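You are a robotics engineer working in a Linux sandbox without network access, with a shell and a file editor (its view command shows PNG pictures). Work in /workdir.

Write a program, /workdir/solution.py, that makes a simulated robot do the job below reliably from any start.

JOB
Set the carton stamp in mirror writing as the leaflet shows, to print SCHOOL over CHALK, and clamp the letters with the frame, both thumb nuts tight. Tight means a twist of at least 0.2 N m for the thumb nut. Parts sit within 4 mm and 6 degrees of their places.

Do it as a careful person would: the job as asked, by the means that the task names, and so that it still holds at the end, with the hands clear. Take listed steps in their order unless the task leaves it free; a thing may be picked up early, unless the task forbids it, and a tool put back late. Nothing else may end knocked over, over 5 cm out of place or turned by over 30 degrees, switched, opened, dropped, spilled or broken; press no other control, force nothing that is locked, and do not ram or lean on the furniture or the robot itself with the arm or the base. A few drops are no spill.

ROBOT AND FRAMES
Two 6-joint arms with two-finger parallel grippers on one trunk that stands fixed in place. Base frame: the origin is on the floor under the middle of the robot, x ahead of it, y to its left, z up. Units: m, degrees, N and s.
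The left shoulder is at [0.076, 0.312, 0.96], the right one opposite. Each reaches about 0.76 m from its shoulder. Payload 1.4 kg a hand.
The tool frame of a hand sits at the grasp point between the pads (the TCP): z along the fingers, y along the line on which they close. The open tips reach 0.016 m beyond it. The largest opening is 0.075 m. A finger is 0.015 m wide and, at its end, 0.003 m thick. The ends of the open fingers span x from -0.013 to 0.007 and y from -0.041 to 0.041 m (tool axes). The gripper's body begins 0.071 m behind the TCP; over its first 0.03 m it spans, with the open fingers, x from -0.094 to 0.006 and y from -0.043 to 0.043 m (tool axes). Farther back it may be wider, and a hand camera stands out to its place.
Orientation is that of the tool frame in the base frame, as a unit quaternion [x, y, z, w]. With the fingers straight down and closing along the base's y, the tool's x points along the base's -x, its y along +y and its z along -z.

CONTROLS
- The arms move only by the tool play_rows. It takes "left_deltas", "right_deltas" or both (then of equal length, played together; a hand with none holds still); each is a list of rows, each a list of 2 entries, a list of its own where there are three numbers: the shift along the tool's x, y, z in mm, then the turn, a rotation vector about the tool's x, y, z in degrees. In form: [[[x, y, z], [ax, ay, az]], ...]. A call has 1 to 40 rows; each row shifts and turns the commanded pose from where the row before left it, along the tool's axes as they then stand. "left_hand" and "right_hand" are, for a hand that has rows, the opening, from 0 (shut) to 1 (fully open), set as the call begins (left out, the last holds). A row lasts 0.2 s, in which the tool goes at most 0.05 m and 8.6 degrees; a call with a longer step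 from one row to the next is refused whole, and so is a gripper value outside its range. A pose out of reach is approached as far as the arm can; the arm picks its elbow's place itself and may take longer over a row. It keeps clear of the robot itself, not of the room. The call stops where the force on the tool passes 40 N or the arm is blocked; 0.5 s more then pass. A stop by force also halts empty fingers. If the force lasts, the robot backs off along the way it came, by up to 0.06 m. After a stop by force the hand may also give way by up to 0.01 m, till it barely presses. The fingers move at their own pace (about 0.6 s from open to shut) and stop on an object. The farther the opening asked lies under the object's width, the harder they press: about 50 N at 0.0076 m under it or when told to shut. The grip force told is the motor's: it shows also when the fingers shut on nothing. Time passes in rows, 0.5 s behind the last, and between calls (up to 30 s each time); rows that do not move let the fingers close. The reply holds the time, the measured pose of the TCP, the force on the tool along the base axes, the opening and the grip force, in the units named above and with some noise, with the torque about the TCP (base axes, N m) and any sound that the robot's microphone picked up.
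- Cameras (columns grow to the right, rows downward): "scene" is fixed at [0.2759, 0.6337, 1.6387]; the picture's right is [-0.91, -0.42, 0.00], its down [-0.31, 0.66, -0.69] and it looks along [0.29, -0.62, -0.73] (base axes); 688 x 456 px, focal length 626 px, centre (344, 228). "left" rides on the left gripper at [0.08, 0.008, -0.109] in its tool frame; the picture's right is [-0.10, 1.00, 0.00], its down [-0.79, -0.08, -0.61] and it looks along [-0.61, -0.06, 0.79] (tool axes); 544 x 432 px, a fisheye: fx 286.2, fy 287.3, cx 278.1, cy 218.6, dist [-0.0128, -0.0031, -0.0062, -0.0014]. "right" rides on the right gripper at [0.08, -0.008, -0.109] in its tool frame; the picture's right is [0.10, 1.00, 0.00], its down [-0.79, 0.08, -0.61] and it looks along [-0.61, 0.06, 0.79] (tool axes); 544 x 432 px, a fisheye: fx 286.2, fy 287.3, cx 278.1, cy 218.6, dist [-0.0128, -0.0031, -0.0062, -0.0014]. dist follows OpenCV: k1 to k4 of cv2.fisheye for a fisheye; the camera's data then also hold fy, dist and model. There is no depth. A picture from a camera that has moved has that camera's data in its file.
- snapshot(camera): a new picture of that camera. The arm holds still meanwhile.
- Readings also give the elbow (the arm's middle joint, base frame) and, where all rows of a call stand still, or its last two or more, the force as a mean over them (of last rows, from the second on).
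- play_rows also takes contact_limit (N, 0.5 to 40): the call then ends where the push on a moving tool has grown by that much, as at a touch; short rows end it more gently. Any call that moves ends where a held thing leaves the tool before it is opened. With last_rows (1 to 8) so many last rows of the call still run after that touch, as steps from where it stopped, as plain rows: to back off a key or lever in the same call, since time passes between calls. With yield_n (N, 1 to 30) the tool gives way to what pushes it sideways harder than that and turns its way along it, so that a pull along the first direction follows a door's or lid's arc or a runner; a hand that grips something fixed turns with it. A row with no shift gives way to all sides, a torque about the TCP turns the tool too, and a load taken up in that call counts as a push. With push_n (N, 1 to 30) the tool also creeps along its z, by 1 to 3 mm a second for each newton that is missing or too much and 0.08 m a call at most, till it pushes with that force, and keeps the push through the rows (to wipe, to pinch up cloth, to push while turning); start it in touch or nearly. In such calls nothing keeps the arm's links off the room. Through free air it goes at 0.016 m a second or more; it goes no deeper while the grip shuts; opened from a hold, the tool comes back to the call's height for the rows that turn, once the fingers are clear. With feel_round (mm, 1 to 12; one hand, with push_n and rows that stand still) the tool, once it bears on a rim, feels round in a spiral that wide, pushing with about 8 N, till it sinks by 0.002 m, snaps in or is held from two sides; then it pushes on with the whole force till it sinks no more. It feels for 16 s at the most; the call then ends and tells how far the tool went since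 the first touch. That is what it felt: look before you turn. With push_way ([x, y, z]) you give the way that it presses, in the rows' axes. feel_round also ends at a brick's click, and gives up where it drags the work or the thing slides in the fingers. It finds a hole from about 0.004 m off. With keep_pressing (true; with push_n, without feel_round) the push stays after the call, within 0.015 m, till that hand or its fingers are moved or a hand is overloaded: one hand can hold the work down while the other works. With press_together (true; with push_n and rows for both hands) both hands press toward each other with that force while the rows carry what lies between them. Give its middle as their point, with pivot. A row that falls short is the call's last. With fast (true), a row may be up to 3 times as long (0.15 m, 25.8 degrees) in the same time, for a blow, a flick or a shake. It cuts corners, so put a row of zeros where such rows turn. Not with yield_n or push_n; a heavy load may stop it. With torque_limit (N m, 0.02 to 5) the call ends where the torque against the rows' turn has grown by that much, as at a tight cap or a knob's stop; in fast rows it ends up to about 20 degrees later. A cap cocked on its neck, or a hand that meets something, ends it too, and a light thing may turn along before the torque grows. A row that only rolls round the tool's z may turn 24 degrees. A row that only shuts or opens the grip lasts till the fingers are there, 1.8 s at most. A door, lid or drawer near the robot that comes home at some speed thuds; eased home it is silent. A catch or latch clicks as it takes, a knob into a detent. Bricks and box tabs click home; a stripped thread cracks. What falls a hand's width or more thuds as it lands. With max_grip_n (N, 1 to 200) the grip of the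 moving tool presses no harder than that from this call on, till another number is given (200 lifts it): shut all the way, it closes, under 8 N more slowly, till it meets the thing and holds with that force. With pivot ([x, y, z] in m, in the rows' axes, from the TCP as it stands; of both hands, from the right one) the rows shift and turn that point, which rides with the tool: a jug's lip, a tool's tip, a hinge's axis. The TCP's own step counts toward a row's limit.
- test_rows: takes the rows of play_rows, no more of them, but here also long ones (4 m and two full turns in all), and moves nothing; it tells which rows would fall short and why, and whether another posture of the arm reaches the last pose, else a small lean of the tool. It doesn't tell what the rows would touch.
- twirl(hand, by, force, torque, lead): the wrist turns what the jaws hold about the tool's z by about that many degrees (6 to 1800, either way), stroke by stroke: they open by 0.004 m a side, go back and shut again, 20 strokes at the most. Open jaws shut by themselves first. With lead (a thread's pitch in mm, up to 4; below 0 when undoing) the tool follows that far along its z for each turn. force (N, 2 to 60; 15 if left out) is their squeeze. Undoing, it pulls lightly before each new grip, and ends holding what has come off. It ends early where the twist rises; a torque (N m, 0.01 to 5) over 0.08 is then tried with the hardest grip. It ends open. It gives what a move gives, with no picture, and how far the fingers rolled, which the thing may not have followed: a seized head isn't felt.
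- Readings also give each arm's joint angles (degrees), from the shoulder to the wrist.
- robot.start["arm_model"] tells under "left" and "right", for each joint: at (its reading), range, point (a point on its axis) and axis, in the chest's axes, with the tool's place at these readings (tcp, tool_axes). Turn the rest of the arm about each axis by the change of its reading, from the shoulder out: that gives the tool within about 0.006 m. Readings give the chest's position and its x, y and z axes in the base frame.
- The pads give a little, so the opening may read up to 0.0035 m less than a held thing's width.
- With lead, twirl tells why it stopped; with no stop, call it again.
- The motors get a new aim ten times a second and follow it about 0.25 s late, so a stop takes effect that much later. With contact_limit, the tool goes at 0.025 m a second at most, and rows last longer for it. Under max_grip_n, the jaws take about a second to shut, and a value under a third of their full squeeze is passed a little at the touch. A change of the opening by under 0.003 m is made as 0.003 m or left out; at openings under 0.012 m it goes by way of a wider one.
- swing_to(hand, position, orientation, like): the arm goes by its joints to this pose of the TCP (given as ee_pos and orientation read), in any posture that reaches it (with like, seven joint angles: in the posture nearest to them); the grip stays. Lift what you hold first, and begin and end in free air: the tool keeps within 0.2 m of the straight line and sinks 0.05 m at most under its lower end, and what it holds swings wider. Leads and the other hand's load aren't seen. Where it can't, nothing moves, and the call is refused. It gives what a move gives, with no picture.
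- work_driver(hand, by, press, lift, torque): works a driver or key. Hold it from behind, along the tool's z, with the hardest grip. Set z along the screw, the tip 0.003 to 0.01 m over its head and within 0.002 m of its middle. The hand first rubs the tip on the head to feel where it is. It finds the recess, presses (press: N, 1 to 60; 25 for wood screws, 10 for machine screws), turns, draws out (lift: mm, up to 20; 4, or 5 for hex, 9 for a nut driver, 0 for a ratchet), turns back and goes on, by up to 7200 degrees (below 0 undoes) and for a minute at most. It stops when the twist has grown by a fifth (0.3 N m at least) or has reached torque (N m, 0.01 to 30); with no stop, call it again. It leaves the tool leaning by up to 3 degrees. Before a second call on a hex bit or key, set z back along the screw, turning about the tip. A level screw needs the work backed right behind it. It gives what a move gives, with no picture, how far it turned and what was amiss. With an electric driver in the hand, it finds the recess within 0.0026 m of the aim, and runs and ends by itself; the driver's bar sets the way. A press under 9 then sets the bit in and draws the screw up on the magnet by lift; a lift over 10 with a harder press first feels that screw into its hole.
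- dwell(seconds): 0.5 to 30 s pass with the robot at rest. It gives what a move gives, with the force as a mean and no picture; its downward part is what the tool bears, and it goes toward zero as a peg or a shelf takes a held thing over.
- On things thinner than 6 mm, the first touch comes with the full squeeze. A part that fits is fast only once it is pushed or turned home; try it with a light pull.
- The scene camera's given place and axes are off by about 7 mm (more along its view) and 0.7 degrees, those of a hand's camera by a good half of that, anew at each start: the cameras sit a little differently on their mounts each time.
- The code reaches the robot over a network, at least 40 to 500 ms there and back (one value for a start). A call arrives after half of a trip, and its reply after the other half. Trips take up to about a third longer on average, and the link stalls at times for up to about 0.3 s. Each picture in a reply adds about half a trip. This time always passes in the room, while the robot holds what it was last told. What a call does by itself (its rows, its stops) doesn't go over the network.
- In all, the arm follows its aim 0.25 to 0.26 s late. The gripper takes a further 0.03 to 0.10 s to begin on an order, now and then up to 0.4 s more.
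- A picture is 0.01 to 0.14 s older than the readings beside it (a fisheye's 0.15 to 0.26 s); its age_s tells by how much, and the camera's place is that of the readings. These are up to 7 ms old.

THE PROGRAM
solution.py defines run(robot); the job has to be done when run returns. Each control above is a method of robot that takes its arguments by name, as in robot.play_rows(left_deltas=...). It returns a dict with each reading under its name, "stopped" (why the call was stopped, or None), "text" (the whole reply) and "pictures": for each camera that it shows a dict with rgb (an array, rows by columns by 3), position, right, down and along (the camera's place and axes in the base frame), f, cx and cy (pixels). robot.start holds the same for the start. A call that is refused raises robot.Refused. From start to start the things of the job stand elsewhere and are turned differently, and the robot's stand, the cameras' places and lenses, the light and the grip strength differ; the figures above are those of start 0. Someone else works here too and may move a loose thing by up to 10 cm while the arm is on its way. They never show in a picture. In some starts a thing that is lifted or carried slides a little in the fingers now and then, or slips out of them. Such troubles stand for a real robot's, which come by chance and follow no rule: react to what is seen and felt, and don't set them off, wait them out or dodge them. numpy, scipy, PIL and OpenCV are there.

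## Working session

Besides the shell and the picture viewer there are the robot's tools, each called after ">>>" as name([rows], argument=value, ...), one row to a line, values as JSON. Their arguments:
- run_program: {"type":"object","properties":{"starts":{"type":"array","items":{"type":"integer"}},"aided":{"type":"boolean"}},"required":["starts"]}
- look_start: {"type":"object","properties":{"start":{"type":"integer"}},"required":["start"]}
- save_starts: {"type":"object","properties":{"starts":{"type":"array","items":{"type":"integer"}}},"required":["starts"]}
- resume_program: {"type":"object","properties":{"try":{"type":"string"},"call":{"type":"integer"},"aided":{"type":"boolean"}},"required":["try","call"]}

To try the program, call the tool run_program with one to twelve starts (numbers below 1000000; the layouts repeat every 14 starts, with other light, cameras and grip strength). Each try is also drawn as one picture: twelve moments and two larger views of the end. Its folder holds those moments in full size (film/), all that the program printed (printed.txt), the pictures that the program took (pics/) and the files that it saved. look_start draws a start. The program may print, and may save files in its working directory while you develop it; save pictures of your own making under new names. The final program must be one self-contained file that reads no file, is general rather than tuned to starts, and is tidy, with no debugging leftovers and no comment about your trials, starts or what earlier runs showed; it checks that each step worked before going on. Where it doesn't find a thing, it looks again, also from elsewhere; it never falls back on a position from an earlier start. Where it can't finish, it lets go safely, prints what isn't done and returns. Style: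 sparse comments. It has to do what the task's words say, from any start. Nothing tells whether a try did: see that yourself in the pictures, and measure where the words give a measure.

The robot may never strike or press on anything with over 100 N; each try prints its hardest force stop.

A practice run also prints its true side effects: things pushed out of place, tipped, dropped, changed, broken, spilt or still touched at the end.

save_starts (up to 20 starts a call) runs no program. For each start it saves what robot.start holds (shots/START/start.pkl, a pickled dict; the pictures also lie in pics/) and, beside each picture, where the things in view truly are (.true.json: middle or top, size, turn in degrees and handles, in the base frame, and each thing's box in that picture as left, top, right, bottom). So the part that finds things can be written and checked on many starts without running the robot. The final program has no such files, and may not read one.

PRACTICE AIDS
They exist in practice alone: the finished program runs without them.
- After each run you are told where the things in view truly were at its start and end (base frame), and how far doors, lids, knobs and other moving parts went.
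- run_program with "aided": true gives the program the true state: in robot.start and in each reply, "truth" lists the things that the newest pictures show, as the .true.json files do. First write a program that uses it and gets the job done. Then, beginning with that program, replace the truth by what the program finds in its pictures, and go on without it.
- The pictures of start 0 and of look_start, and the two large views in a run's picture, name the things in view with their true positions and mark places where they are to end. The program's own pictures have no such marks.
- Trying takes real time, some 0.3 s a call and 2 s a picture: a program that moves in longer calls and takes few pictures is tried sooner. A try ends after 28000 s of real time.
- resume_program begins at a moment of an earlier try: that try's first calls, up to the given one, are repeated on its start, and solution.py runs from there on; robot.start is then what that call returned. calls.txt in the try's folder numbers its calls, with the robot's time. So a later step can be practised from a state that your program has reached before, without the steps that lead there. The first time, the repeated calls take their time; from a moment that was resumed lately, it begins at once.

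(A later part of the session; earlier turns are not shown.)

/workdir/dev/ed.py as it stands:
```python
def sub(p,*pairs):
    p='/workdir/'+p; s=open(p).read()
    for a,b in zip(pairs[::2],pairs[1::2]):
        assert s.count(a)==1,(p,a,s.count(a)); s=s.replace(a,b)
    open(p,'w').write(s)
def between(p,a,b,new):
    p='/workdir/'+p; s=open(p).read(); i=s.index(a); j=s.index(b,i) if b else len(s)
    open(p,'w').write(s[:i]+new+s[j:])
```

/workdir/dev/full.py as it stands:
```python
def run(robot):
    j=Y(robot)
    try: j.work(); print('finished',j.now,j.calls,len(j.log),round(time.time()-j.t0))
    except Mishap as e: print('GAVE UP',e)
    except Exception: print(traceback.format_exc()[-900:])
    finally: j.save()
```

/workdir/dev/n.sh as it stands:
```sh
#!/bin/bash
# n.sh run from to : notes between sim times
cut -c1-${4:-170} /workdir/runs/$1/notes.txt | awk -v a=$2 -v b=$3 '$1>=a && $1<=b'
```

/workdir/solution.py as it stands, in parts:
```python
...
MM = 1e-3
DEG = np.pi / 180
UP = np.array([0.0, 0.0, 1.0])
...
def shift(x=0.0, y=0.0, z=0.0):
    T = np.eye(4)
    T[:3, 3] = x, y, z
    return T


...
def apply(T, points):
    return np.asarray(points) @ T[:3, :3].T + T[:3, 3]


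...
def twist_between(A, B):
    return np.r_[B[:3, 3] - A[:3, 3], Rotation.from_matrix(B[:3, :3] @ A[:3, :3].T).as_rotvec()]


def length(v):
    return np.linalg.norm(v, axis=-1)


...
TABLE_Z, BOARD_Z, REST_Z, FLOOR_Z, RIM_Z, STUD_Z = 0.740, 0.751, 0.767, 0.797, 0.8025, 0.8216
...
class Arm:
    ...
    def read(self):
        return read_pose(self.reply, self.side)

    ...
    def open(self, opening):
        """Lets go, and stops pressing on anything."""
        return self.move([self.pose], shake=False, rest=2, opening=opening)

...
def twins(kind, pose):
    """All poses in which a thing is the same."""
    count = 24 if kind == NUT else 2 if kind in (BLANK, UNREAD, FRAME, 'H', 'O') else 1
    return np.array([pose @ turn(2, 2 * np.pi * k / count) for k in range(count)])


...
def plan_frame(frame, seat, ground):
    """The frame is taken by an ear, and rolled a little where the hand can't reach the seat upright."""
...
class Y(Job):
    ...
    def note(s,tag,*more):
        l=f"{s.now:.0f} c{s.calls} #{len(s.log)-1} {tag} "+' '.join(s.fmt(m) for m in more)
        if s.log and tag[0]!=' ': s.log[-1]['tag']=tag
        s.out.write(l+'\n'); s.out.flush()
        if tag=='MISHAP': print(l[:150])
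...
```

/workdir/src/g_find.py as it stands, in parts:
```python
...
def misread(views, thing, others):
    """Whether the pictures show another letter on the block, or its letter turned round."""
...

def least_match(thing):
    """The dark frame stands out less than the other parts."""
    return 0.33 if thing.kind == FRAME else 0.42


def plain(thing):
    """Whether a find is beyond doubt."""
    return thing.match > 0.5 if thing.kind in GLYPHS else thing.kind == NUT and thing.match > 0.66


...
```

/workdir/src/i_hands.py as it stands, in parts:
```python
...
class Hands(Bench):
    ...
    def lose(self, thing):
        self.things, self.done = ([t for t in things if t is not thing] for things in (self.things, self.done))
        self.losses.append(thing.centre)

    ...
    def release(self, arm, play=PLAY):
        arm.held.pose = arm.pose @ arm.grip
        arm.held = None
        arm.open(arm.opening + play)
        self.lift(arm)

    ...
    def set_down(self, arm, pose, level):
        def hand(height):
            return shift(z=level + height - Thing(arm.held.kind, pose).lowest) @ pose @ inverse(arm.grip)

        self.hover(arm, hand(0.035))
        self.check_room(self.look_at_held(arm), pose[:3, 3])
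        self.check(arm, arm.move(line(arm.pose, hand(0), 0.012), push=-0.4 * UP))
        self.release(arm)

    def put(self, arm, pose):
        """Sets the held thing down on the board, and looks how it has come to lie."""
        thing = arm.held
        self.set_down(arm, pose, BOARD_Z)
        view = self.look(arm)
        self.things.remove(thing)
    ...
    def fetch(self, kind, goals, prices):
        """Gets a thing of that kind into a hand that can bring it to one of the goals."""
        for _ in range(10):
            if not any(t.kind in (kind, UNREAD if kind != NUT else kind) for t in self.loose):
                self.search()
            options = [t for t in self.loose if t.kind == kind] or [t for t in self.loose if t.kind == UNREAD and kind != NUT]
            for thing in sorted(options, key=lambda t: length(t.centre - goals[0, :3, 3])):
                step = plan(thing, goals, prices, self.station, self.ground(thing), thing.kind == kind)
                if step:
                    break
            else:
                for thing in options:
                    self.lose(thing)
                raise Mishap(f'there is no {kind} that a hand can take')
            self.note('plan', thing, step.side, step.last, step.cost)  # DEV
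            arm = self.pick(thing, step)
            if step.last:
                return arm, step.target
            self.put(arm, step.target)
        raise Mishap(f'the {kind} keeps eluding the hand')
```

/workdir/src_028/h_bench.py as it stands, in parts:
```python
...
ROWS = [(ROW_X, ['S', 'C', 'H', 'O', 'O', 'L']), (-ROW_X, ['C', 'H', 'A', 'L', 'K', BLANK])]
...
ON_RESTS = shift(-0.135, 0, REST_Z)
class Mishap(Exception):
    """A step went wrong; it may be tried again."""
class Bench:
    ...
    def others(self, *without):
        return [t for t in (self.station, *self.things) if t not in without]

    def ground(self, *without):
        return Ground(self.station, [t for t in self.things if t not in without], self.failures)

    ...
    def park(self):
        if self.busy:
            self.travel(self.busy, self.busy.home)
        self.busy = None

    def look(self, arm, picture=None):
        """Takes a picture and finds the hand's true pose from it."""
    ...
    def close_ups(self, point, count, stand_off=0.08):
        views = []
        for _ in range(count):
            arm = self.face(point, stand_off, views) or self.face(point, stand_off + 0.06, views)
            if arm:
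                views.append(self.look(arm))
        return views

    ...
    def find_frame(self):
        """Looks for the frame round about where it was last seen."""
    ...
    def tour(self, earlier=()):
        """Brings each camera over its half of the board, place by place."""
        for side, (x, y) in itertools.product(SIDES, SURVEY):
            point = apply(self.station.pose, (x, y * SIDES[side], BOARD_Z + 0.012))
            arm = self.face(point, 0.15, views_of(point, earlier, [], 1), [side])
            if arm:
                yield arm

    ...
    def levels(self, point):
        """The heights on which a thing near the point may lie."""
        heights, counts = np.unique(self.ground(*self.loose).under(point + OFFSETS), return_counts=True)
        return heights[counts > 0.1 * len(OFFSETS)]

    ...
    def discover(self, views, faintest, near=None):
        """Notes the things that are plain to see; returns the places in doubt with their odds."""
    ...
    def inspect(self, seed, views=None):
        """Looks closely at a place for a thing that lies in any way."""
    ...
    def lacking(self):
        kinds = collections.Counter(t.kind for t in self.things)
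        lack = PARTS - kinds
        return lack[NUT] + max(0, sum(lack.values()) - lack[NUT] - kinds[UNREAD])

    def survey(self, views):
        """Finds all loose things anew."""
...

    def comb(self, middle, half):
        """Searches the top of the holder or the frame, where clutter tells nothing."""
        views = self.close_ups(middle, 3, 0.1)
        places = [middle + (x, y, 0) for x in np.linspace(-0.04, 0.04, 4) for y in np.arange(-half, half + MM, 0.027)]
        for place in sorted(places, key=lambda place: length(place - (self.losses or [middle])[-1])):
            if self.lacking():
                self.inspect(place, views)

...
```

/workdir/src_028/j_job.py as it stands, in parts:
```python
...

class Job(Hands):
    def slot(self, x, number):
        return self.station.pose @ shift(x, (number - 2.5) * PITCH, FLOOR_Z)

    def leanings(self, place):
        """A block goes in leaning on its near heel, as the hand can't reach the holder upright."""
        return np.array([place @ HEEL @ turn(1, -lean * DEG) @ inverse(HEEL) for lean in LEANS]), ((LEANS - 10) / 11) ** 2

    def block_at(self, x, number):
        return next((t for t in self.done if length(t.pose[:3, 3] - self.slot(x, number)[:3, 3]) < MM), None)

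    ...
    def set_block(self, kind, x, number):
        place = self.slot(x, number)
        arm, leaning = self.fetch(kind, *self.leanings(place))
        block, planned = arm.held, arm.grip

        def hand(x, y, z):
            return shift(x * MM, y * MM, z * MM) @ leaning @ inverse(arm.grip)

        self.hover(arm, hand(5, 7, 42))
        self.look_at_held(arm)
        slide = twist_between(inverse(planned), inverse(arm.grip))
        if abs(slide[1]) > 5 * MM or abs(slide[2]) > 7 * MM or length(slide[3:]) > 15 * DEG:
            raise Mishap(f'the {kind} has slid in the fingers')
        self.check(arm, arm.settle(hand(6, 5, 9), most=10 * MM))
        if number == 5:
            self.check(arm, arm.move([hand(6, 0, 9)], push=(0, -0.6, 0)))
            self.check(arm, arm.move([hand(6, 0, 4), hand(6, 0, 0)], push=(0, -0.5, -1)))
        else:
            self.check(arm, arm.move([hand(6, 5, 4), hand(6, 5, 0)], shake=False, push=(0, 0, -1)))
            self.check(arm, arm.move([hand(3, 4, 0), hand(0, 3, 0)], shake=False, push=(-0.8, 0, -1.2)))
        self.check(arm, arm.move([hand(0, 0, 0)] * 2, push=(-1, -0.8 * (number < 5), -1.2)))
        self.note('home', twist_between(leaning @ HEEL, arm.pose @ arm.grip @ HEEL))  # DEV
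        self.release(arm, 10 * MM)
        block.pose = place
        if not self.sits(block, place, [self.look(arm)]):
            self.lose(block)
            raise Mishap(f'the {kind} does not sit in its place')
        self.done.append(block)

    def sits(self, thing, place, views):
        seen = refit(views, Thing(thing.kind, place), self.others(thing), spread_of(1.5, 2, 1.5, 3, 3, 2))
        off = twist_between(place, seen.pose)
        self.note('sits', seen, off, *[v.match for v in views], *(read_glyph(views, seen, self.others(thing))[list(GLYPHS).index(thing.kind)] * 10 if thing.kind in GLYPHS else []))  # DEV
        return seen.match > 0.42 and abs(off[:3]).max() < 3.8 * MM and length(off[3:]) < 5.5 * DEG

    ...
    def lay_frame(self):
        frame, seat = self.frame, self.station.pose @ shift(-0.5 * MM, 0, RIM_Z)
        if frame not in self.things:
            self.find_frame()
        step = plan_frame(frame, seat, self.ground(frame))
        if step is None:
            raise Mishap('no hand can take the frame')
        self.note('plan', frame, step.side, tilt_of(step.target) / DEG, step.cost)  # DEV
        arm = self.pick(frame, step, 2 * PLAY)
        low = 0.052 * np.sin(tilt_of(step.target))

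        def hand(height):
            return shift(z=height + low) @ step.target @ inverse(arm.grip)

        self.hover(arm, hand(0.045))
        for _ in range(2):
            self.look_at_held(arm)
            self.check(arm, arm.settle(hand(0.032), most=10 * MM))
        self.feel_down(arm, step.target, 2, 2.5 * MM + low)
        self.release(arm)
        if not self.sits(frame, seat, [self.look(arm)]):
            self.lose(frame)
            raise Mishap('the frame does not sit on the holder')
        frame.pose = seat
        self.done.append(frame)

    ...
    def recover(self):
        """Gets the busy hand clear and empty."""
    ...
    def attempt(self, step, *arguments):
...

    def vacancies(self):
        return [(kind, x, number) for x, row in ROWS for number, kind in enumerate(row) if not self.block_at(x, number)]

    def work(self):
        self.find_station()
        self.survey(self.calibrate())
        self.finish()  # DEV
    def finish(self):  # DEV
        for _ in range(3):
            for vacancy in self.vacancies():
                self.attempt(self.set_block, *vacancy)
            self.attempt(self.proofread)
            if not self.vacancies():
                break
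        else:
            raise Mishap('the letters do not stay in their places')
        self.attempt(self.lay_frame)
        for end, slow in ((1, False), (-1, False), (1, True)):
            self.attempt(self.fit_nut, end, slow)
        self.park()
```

```bash
cd /workdir && cat > /tmp/e.py <<'E'
exec(open('/workdir/dev/ed.py').read())
between('src/g_find.py',"def least_match(","def plain(","")
sub('src/i_hands.py',"least_match(thing)","0.42","                self.search()\n","                self.search(everywhere=True)\n")
between('src/h_bench.py',"    def comb(",None,'''    def comb(self, middle, radius, views):
        """Searches the tops of the holder and the frame, where clutter tells nothing."""
        grid = list(itertools.product(np.linspace(-0.04, 0.04, 4), np.linspace(-0.108, 0.108, 9), [0.016]))
        places = np.vstack([apply(top, grid) for top in (self.station.pose @ shift(z=RIM_Z), self.station.pose @ ON_RESTS)])
        for place in sorted(places, key=lambda place: length(place - middle)):
            if self.lacking() and length((place - middle)[:2]) < radius:
                self.inspect(place, views)

    def search(self, everywhere=False):
        """Looks for what is lacking: where it was lost, then over the board, and at last all over holder and frame."""
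        for loss in self.losses[::-1]:
            if self.lacking():
                place = loss * (1, 1, 0) + (self.levels(loss).max() + 0.012) * UP
                views = self.close_ups(place, 3)
                self.inspect(place, views)
                for _, seed in self.discover(views, 0.7, place)[:2]:
                    if self.lacking():
                        self.inspect(seed)
                self.comb(place, 0.055, views)
        self.losses, views = [], []
        for _ in range(2):
            if self.lacking():
                views = [self.look(arm) for arm in self.tour(views)]
                self.survey(views)
        for middle in apply(self.station.pose, [(RIM_Z + 0.016) * UP, ON_RESTS[:3, 3] + 0.016 * UP]):
            if everywhere and self.lacking():
                self.comb(middle, 0.116, self.close_ups(middle, 3, 0.1))


''')
sub('src/j_job.py','''    def block_at(self''','''    def vacancies(self):
        return [(kind, x, number) for x, row in ROWS for number, kind in enumerate(row) if not self.block_at(x, number)]

    def block_at(self''','''
    def vacancies(self):
        return [(kind, x, number) for x, row in ROWS for number, kind in enumerate(row) if not self.block_at(x, number)]

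    def work''','''
    def work''',
'''        self.search()
        places =''','''        if self.losses or not self.done:
            self.search()
        for kind, x, number in self.vacancies():
            place = self.slot(x, number)
            block = next((t for t in self.loose if t.kind == kind and in_place(t, place)), None)
            if block is None:
                break
            block.pose = place
            self.done.append(block)
        places =''',
'''        place = self.slot(x, number)
        arm, leaning''','''        if self.block_at(x, number):
            return
        place = self.slot(x, number)
        arm, leaning''',
'''        off = twist_between(place, seen.pose)
        self.note('sits', seen, off,''','''        self.note('sits', seen, twist_between(place, seen.pose),''',
"        return seen.match > 0.42 and abs(off[:3]).max() < 3.8 * MM and length(off[3:]) < 5.5 * DEG",
"        return seen.match > 0.42 and in_place(seen, place) and not misread(views, seen, self.others(thing))",
'''class Job(Hands):''','''def in_place(thing, place):
    offs = [twist_between(place, pose) for pose in twins(thing.kind, thing.pose)]
    return any(abs(off[:3]).max() < 3.8 * MM and length(off[3:]) < 5.5 * DEG for off in offs)


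class Job(Hands):''',
'''        if frame not in self.things:
            self.find_frame()
        step = plan_frame(frame, seat, self.ground(frame))
''','''        if frame not in self.things:
            self.find_frame()
        if not in_place(frame, seat):
            self.carry_frame(frame, seat)
        frame.pose = seat
        if not (self.sits(frame, seat, [self.look(self.busy)]) or self.sits(frame, seat, self.close_ups(frame.centre, 2))):
            self.lose(frame)
            raise Mishap('the frame does not sit on the holder')
        self.done.append(frame)

    def carry_frame(self, frame, seat):
        step = plan_frame(frame, seat, self.ground(frame))
''',
'''        self.release(arm)
        if not self.sits(frame, seat, [self.look(arm)]):
            self.lose(frame)
            raise Mishap('the frame does not sit on the holder')
        frame.pose = seat
        self.done.append(frame)
''','''        self.release(arm)
''',
'''            self.attempt(self.fit_nut, end, slow)
        self.park()
''','''            self.attempt(self.fit_nut, end, slow)

    def undone(self):
        letters = [f'setting the {kind}' for kind, *_ in self.vacancies()]
        return letters + ['laying the frame on'] * (self.frame not in self.done) + ['tightening the thumb nuts']

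    def leave(self):
        for _ in range(4):
            with contextlib.suppress(Mishap):
                self.recover()
                self.park()


def run(robot):
    job = Job(robot)
    try:
        job.work()
    except Mishap as mishap:
        print(f'Gave up: {mishap}. Not done: {", ".join(job.undone())}.')
    job.leave()
''')
sub('dev/full.py',"try: j.work(); print","try: j.work(); j.leave(); print","except Mishap as e: print('GAVE UP',e)","except Mishap as e: print('GAVE UP',e,j.undone()); j.leave()")
E
python /tmp/e.py; cat > final.sh <<'E'
#!/bin/bash
cd /workdir; cat src/*.py | grep -v '# DEV$' | python -c "import sys; sys.stdout.write(sys.stdin.read().rstrip()+'\n')" > solution.py; python -m py_compile solution.py; grep -n -E "note\(|stat\(|DEV" solution.py; wc -l solution.py
E
chmod +x final.sh; ./final.sh; python -m pyflakes solution.py 2>&1 | head; ./build.sh full; ls runs/028_start7 runs/028_start7/pics | head -30; head -c 1500 runs/028_start7/calls.txt
```

```text
1799 solution.py
python3.13: No module named pyflakes
runs/028_start7:
calls.txt
film
film.png
log.pkl
notes.txt
pics
printed.txt
solution.py
states.pkl

runs/028_start7/pics:
000_left.json
000_left.png
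000_right.json
000_right.png
000_scene.json
000_scene.png
003_scene.json
003_scene.png
006_left.json
006_left.png
008_left.json
008_left.png
011_left.json
011_left.png
013_left.json
013_left.png
016_left.json
016_left.png
1 1.4 s play_rows
2 2.9 s play_rows
3 3.0 s snapshot
4 14.6 s play_rows
5 14.7 s snapshot
6 17.4 s play_rows
7 17.5 s snapshot
8 21.2 s play_rows
9 21.3 s snapshot
10 24.6 s play_rows
11 24.8 s snapshot
12 27.7 s play_rows
13 27.8 s snapshot
14 32.7 s play_rows
15 37.2 s play_rows
16 37.2 s snapshot
17 40.2 s play_rows
18 40.3 s snapshot
19 43.4 s play_rows
20 43.5 s snapshot
21 46.6 s play_rows
22 46.7 s snapshot
23 49.5 s play_rows
24 49.6 s snapshot
25 82.6 s play_rows
26 82.7 s snapshot
27 84.9 s play_rows
28 85.0 s snapshot
29 87.2 s play_rows
30 87.3 s snapshot
31 98.4 s play_rows
32 98.5 s snapshot
33 104.7 s play_rows
34 109.7 s play_rows
35 109.8 s snapshot
36 114.5 s play_rows
37 114.5 s snapshot
38 124.9 s play_rows
39 125.0 s snapshot
40 128.6 s play_rows
41 128.7 s snapshot
42 132.4 s play_rows
43 132.5 s snapshot
44 149.5 s play_rows
45 153.5 s play_rows
46 153.6 s snapshot
47 156.4 s play_rows
48 156.5 s snapshot
49 160.3 s play_rows
50 160.3 s snapshot
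51 192.6 s play_rows
52 192.7 s snapshot
53 195.5 s play_rows
54 195.6 s snapshot
55 198.7 s play_rows
56 198.8 s snapshot
57 231.9 s play_rows
58 232.0 s snapshot
59 234.2 s play_rows
60 234.3 s snapshot
61 236.5 s play_rows
62 236.6 s snapshot
63 270.8 s play_rows
64 275.9 s play_rows
65 276.0 s snapshot
66 279.6 s play_rows
67 279.7 s snapshot
68 286.2 s play_rows
69 286.3 s snapshot
70 303.8 s play_rows
71 303.9 s snapshot
72 307.1 s play_rows
73 307.2 s snapshot
74 311.0 s play_rows
75 311.1 s snapshot
76 3
```

>>> run_program(starts=[14,16,20,9])

```text
start 14: the program ran to its end; ended at 2091 s after 738 calls; force stops 0; side effects: none; picture: runs/029_start14/film.png
truly, at the start (base frame, m): letter s block middle [0.649, -0.081, 0.766], turned -67.0 degrees; letter c block middle [0.529, 0.15, 0.766], turned 1.0 degrees; letter h block middle [0.565, -0.284, 0.766], turned -12.0 degrees; letter o block middle [0.504, 0.098, 0.766], turned -75.0 degrees; letter o block middle [0.652, -0.338, 0.766], turned -26.0 degrees; letter l block middle [0.591, 0.17, 0.766], turned 32.0 degrees; letter c block middle [0.476, 0.158, 0.766], turned -147.0 degrees; letter h block middle [0.42, -0.36, 0.766], turned -90.0 degrees; letter a block middle [0.446, -0.493, 0.755], turned -32.0 degrees; letter l block middle [0.525, 0.207, 0.766], turned -141.0 degrees; letter k block middle [0.423, 0.279, 0.755], turned -98.0 degrees; blank block middle [0.629, 0.049, 0.764], turned -92.0 degrees; clamp frame middle [0.42, -0.12, 0.771], turned -90.0 degrees; thumb nut middle [0.449, 0.064, 0.758], turned -157.0 degrees; thumb nut middle [0.584, -0.463, 0.758], turned 155.0 degrees; letter e block middle [0.49, -0.36, 0.766], turned -90.0 degrees
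truly, at the end (base frame, m): letter s block middle [0.58, -0.171, 0.812], turned -91.0 degrees; letter c block middle [0.58, -0.151, 0.812], turned -91.0 degrees; letter h block middle [0.581, -0.132, 0.812], turned 89.0 degrees; letter o block middle [0.581, -0.092, 0.812], turned -91.0 degrees; letter o block middle [0.581, -0.112, 0.812], turned 89.0 degrees; letter l block middle [0.581, -0.072, 0.812], turned -91.0 degrees; letter c block middle [0.529, -0.171, 0.812], turned -91.0 degrees; letter h block middle [0.529, -0.151, 0.812], turned 89.0 degrees; letter a block middle [0.529, -0.131, 0.812], turned -91.0 degrees; letter l block middle [0.529, -0.111, 0.812], turned -91.0 degrees; letter k block middle [0.529, -0.091, 0.812], turned -91.0 degrees; blank block middle [0.529, -0.072, 0.81], turned -91.0 degrees; clamp frame middle [0.554, -0.121, 0.807], turned -90.0 degrees; thumb nut middle [0.556, -0.02, 0.818], turned 118.0 degrees; thumb nut middle [0.554, -0.222, 0.818], turned 129.0 degrees; letter e block middle [0.49, -0.36, 0.766], turned -90.0 degrees
134 c35 #23 MISHAP the S is not where it was
983 c345 #84 MISHAP the right arm stopped: stopped in row 6 (right hand): the held thing left the tool; the commanded pose is now the measured one
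finished 2090.8 738 121 2543

start 16: the program ran to its end; ended at 2098 s after 719 calls; force stops 0; side effects: none; picture: runs/029_start16/film.png
truly, at the start (base frame, m): letter s block middle [0.567, -0.39, 0.766], turned -153.0 degrees; letter c block middle [0.442, 0.204, 0.75], turned 105.0 degrees; letter h block middle [0.434, -0.407, 0.766], turned 179.0 degrees; letter o block middle [0.514, 0.065, 0.766], turned -37.0 degrees; letter o block middle [0.42, -0.35, 0.766], turned -90.0 degrees; letter l block middle [0.581, 0.068, 0.766], turned 25.0 degrees; letter c block middle [0.417, 0.234, 0.755], turned 2.0 degrees; letter h block middle [0.623, -0.382, 0.766], turned -91.0 degrees; letter a block middle [0.527, -0.467, 0.766], turned 179.0 degrees; letter l block middle [0.656, 0.04, 0.766], turned 39.0 degrees; letter k block middle [0.489, 0.175, 0.766], turned -72.0 degrees; blank block middle [0.604, 0.159, 0.764], turned 135.0 degrees; clamp frame middle [0.42, -0.17, 0.771], turned -90.0 degrees; thumb nut middle [0.545, 0.157, 0.758], turned 100.0 degrees; thumb nut middle [0.474, -0.467, 0.758], turned 128.0 degrees; letter e block middle [0.49, -0.41, 0.766], turned -90.0 degrees
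truly, at the end (base frame, m): letter s block middle [0.58, -0.221, 0.812], turned -91.0 degrees; letter c block middle [0.529, -0.22, 0.812], turned -90.0 degrees; letter h block middle [0.58, -0.181, 0.812], turned -91.0 degrees; letter o block middle [0.581, -0.142, 0.812], turned -91.0 degrees; letter o block middle [0.581, -0.161, 0.812], turned 89.0 degrees; letter l block middle [0.529, -0.161, 0.812], turned -90.0 degrees; letter c block middle [0.58, -0.201, 0.812], turned -91.0 degrees; letter h block middle [0.529, -0.201, 0.812], turned -90.0 degrees; letter a block middle [0.529, -0.181, 0.812], turned -90.0 degrees; letter l block middle [0.581, -0.121, 0.812], turned -91.0 degrees; letter k block middle [0.529, -0.141, 0.812], turned -90.0 degrees; blank block middle [0.529, -0.12, 0.81], turned 90.0 degrees; clamp frame middle [0.554, -0.17, 0.807], turned -90.0 degrees; thumb nut middle [0.556, -0.069, 0.818], turned 22.0 degrees; thumb nut middle [0.554, -0.271, 0.818], turned 91.0 degrees; letter e block middle [0.49, -0.41, 0.766], turned -90.0 degrees
423 c83 #44 MISHAP the S is not where it was
finished 2097.5 719 128 2513

start 20: the program ran to its end; ended at 2265 s after 764 calls; force stops 0; side effects: none; picture: runs/029_start20/film.png
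truly, at the start (base frame, m): letter s block middle [0.558, -0.319, 0.766], turned -74.0 degrees; letter c block middle [0.534, 0.207, 0.755], turned 1.0 degrees; letter h block middle [0.64, -0.339, 0.766], turned -35.0 degrees; letter o block middle [0.61, 0.054, 0.766], turned -162.0 degrees; letter o block middle [0.426, -0.416, 0.766], turned 126.0 degrees; letter l block middle [0.519, 0.157, 0.766], turned 165.0 degrees; letter c block middle [0.639, -0.008, 0.766], turned -89.0 degrees; letter h block middle [0.58, -0.409, 0.766], turned 127.0 degrees; letter a block middle [0.492, -0.514, 0.766], turned -34.0 degrees; letter l block middle [0.562, 0.137, 0.766], turned 166.0 degrees; letter k block middle [0.47, 0.136, 0.766], turned 24.0 degrees; blank block middle [0.644, 0.102, 0.764], turned 6.0 degrees; clamp frame middle [0.42, -0.17, 0.771], turned -90.0 degrees; thumb nut middle [0.42, 0.201, 0.747], turned -78.0 degrees; thumb nut middle [0.569, -0.466, 0.758], turned 18.0 degrees; letter e block middle [0.49, -0.41, 0.766], turned -90.0 degrees
truly, at the end (base frame, m): letter s block middle [0.58, -0.221, 0.812], turned -90.0 degrees; letter c block middle [0.528, -0.221, 0.812], turned -90.0 degrees; letter h block middle [0.58, -0.181, 0.812], turned 90.0 degrees; letter o block middle [0.58, -0.161, 0.812], turned 90.0 degrees; letter o block middle [0.58, -0.142, 0.812], turned -90.0 degrees; letter l block middle [0.528, -0.161, 0.812], turned -90.0 degrees; letter c block middle [0.58, -0.201, 0.812], turned -90.0 degrees; letter h block middle [0.528, -0.201, 0.812], turned -90.0 degrees; letter a block middle [0.528, -0.181, 0.812], turned -90.0 degrees; letter l block middle [0.58, -0.122, 0.812], turned -90.0 degrees; letter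 k block middle [0.528, -0.141, 0.812], turned -90.0 degrees; blank block middle [0.528, -0.121, 0.81], turned -90.0 degrees; clamp frame middle [0.553, -0.17, 0.807], turned -90.0 degrees; thumb nut middle [0.555, -0.069, 0.818], turned -67.0 degrees; thumb nut middle [0.554, -0.271, 0.818], turned -44.0 degrees; letter e block middle [0.49, -0.41, 0.766], turned -90.0 degrees
804 c285 #74 MISHAP the K is not where it was
1563 c551 #103 MISHAP the nut is not on its stud
1610 c564 #109 MISHAP there is no nut that a hand can take
1636 c571 #112 MISHAP there is no nut that a hand can take
1686 c578 #115 MISHAP there is no nut that a hand can take
1724 c585 #118 MISHAP there is no nut that a hand can take
finished 2264.8 764 136 2779

start 9: the program ran to its end; ended at 1777 s after 667 calls; force stops 0; side effects: none; picture: runs/029_start9/film.png
truly, at the start (base frame, m): letter s block middle [0.626, -0.296, 0.766], turned -43.0 degrees; letter c block middle [0.56, 0.106, 0.766], turned 58.0 degrees; letter h block middle [0.434, -0.353, 0.766], turned -44.0 degrees; letter o block middle [0.489, 0.221, 0.766], turned 22.0 degrees; letter o block middle [0.42, -0.3, 0.766], turned -90.0 degrees; letter l block middle [0.625, 0.111, 0.766], turned 159.0 degrees; letter c block middle [0.54, 0.056, 0.766], turned -48.0 degrees; letter h block middle [0.595, -0.372, 0.766], turned -9.0 degrees; letter a block middle [0.488, -0.487, 0.755], turned 69.0 degrees; letter l block middle [0.442, 0.269, 0.755], turned 179.0 degrees; letter k block middle [0.618, 0.041, 0.766], turned 148.0 degrees; blank block middle [0.557, 0.215, 0.764], turned 88.0 degrees; clamp frame middle [0.42, -0.12, 0.771], turned -90.0 degrees; thumb nut middle [0.42,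 0.18, 0.758], turned -90.0 degrees; thumb nut middle [0.388, -0.421, 0.758], turned 170.0 degrees; letter r block middle [0.49, -0.3, 0.766], turned 0.0 degrees
truly, at the end (base frame, m): letter s block middle [0.58, -0.171, 0.812], turned -91.0 degrees; letter c block middle [0.58, -0.151, 0.812], turned -91.0 degrees; letter h block middle [0.529, -0.15, 0.812], turned 89.0 degrees; letter o block middle [0.581, -0.092, 0.812], turned -91.0 degrees; letter o block middle [0.581, -0.112, 0.812], turned 89.0 degrees; letter l block middle [0.581, -0.072, 0.812], turned -90.0 degrees; letter c block middle [0.529, -0.17, 0.812], turned -91.0 degrees; letter h block middle [0.58, -0.131, 0.812], turned 89.0 degrees; letter a block middle [0.529, -0.131, 0.812], turned -91.0 degrees; letter l block middle [0.529, -0.111, 0.812], turned -91.0 degrees; letter k block middle [0.529, -0.091, 0.812], turned -91.0 degrees; blank block middle [0.529, -0.07, 0.81], turned 90.0 degrees; clamp frame middle [0.554, -0.12, 0.807], turned -90.0 degrees; thumb nut middle [0.556, -0.019, 0.818], turned -89.0 degrees; thumb nut middle [0.554, -0.221, 0.818], turned 80.0 degrees; letter e block middle [0.49, -0.36, 0.766], turned -90.0 degrees
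finished 1777.4 667 106 2196
```

```bash
cd /workdir; dev/n.sh 029_start20 1480 1850 190 | grep -v 'stroke [0-9]* ' ; grep -h -A2 tighten runs/029*/notes.txt | cut -c1-170
```

```text
1482 c529 #101 feel [-4.6 0.3 3.5 0.0 1.2 -0.2]
1487 c530 #101 feel [-4.1 0.8 3.0 -0.0 0.8 -0.1]
1491 c531 #101 feel [0.2 0.1 2.9 0.0 0.8 -0.1]
1495 c532 #101 feel [0.7 0.9 3.1 -0.1 0.7 -0.1]
1500 c533 #101 feel [0.4 1.4 2.9 -0.4 0.1 -0.0]
1504 c534 #101 feel [-0.0 0.7 3.1 0.1 0.1 0.1]
1508 c535 #101 feel [-0.2 0.5 3.1 0.4 -0.1 0.3]
1513 c536 #101 feel [0.1 -0.3 3.0 0.8 0.1 0.4]
1517 c537 #101 feel [0.7 -0.8 3.1 0.3 0.7 0.1]
1521 c538 #101 feel [1.1 0.6 3.1 0.0 0.7 -0.1]
1526 c539 #101 feel [0.9 0.9 3.0 -0.2 0.2 -0.3]
1530 c540 #101 feel [1.0 2.2 3.0 -0.5 -0.1 -0.1]
1534 c541 #101 feel [-0.6 1.1 3.0 -0.2 -0.5 0.0]
1539 c542 #101 feel [-2.0 0.1 2.7 0.2 -0.5 0.1]
1543 c543 #101 feel [-2.3 -1.0 3.0 0.5 -0.4 0.2]
1547 c544 #101 feel [-2.1 -1.3 3.0 0.4 0.6 0.2]
1552 c545 #101 feel [-0.4 -1.7 3.1 0.6 0.7 0.2]
1552 c546 #102 held nut m0.63 e16 (-2,-101,828) y91 t5 [0.2 -0.1 -0.6 0.6 -5.3 -0.3] 0.68
1552 c546 #102 feel [-3.0 -0.3 3.4 0.0 -4.7 0.3]
1556 c548 #102 arc right 16 30.00
1563 c551 #103 nut nut m0.12 e-15 (-0,-101,831) y0 t1 13.65 [-0.1 0.3 7.3 0.7 -0.2 0.0] 0.81
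1563 c551 #103 MISHAP the nut is not on its stud
1578 c558 #106 inspect nut m0.28 e-19 (12,-104,829) y-39 t52
1610 c564 #109 inspect nut m0.69 e51 (-30,-100,763) y114 t91
1610 c564 #109 found nut m0.69 e51 (-30,-100,763) y114 t91
1610 c564 #109 MISHAP there is no nut that a hand can take
1636 c571 #112 inspect nut m0.67 e52 (-30,-100,763) y-66 t90
1636 c571 #112 found nut m0.67 e52 (-30,-100,763) y-66 t90
1636 c571 #112 MISHAP there is no nut that a hand can take
1686 c578 #115 inspect nut m0.63 e45 (-30,-100,763) y-66 t90
1686 c578 #115 found nut m0.63 e45 (-30,-100,763) y-66 t90
1686 c578 #115 MISHAP there is no nut that a hand can take
1724 c585 #118 inspect nut m0.70 e56 (-30,-100,762) y-66 t90
1724 c585 #118 found nut m0.70 e56 (-30,-100,762) y-66 t90
1724 c585 #118 MISHAP there is no nut that a hand can take
1772 c592 #121 inspect nut m0.69 e56 (-30,-100,762) y-65 t90
1772 c592 #121 found nut m0.69 e56 (-30,-100,762) y-65 t90
1772 c592 #121 plan nut m0.69 e56 (-30,-100,762) y-65 t90 right False 4.07
1809 c595 #122 pick nut m0.63 e14 (-29,-100,762) y-65 t90 [0.4 0.4 -0.2 -0.0 0.1 0.4] 0.65
1815 c597 #122 shut 23.70 [0.8 0.1 0.7 0.1 -0.4 -0.1]
1826 c600 #123 held nut m0.61 e12 (-159,-314,790) y119 t6 [-0.6 -0.4 0.2 -0.4 5.7 -0.3] 0.89
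1834 c604 #124 found nut m0.80 e22 (-158,-316,758) y-0 t0
1834 c604 #124 plan nut m0.80 e22 (-158,-316,758) y-0 t0 right True 0.02
1844 c607 #125 pick nut m0.80 e26 (-158,-316,758) y-1 t2 [-0.1 -0.5 -0.1 1.9 -0.1 -0.7] 0.87
1849 c609 #125 shut 24.80 [-0.1 0.3 -0.1 -0.1 0.1 0.1]
1649 c565 #108 tighten 0.23 0.23 0.28 0.33 0.39 0.41 0.36 0.39 0.28 0.29 0.24 0.12 0.02 -0.06 0.04 0.37 0.53
1649 c565 #108 stroke 20 23.20 8 0.53 True [3.9 0.3 -0.5 -0.8 -0.6 -0.7]
1652 c568 #109 nut nut m0.66 e19 (1,102,818) y0 t1 0.72 [1.0 0.8 0.1 -0.2 -1.1 -0.0] 0.65
--
2035 c713 #117 tighten 0.21 0.28 0.27 0.29 0.29 0.28 0.21 0.12 0.05 0.00 0.00 0.27 0.42 0.45 0.52
2035 c713 #117 stroke 19 24.80 7 0.52 True [4.5 2.0 0.9 0.1 -0.5 -0.7]
2038 c716 #118 nut nut m0.70 e20 (-0,-101,818) y0 t0 0.20 [-0.1 -0.2 0.2 0.0 0.3 -0.0] 0.82
--
2079 c733 #119 tighten 0.09 -0.01 -0.07 0.14 0.24 0.43 0.69
2079 c733 #119 stroke 0 24.50 3 0.69 True [-1.3 1.6 -2.1 -0.6 -0.4 -0.9]
2082 c736 #120 nut nut m0.67 e20 (-0,101,818) y-0 t1 0.46 [0.1 0.4 -0.3 0.2 -0.4 -0.0] 0.67
--
1659 c544 #115 tighten 0.13 0.00 -0.05 0.14 0.27 0.29 0.34 0.42 0.49
1659 c544 #115 stroke 19 24.50 4 0.49 True [0.0 1.9 1.8 0.3 -0.6 -1.2]
1663 c547 #116 nut nut m0.67 e20 (1,100,818) y-0 t0 0.37 [0.7 -0.7 0.4 -0.4 0.0 -0.0] 0.86
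--
2046 c692 #124 tighten 0.06 -0.04 0.21 0.24 0.26 0.32 0.34 0.38 0.42 0.43 0.53
2046 c692 #124 stroke 19 24.30 5 0.53 True [0.6 0.8 -1.5 -0.3 -0.3 -0.6]
2050 c695 #125 nut nut m0.71 e21 (-0,-102,818) y0 t1 0.11 [-0.4 -0.5 0.1 0.5 0.6 -0.0] 0.88
--
2086 c714 #126 tighten 0.33 0.35 0.39 0.38 0.34 0.26 0.16 0.10 0.03 0.18 0.36 0.57
2086 c714 #126 stroke 0 24.50 6 0.57 True [3.5 2.2 -0.6 0.3 -0.9 3.0]
2090 c717 #127 nut nut m0.66 e19 (1,100,818) y0 t1 0.66 [0.8 -0.9 0.7 -0.0 -0.8 0.0] 0.81
--
1443 c512 #97 tighten 0.12 0.05 0.09 0.02 0.20 0.21 0.31 0.37 0.44 0.51
1443 c512 #97 stroke 19 24.80 5 0.51 True [1.9 1.6 -2.6 0.2 -0.7 2.8]
1446 c515 #98 nut nut m0.69 e20 (1,100,818) y-0 t0 0.40 [0.8 -0.8 0.4 -0.3 0.0 -0.0] 0.79
--
2232 c749 #132 tighten 0.09 0.05 0.02 0.20 0.28 0.29 0.33 0.33 0.43 0.41 0.49
2232 c749 #132 stroke 19 24.40 5 0.49 True [2.7 1.5 -0.6 0.0 -0.8 -1.1]
2236 c752 #133 nut nut m0.70 e21 (-0,-102,818) y-0 t1 -0.09 [-0.0 -0.8 -0.1 0.6 -0.4 -0.0] 0.80
--
2252 c759 #134 tighten 0.42 0.49
2252 c759 #134 stroke 0 24.10 1 0.49 True [-0.3 0.5 -1.0 0.8 -0.4 2.1]
2256 c762 #135 nut nut m0.67 e20 (1,101,818) y-0 t0 0.21 [0.6 -0.4 0.1 -0.2 0.3 -0.0] 0.78
--
1334 c497 #93 tighten 0.24 0.31 0.35 0.37 0.66
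1334 c497 #93 stroke 19 23.50 2 0.66 True [0.4 0.8 2.1 0.5 -1.2 -0.5]
1337 c500 #94 nut nut m0.69 e21 (1,101,818) y-0 t0 0.50 [0.9 -0.6 0.5 -0.3 0.1 -0.0] 0.84
--
1741 c647 #102 tighten 0.26 0.25 0.34 0.39 0.43 0.48
1741 c647 #102 stroke 19 23.80 3 0.48 True [-0.1 0.4 -1.5 0.0 -0.2 2.9]
1744 c650 #103 nut nut m0.70 e21 (0,-102,818) y0 t0 0.11 [0.2 -0.4 0.1 -0.0 -0.1 0.0] 0.84
--
1766 c662 #104 tighten -0.09 -0.06 0.09 0.35 0.40 0.49
1766 c662 #104 stroke 0 24.30 3 0.49 True [1.1 1.1 -0.5 0.6 -1.0 2.7]
1770 c665 #105 nut nut m0.69 e21 (1,100,818) y-0 t1 0.23 [1.4 -0.6 -0.0 1.2 -0.8 0.0] 0.85
```

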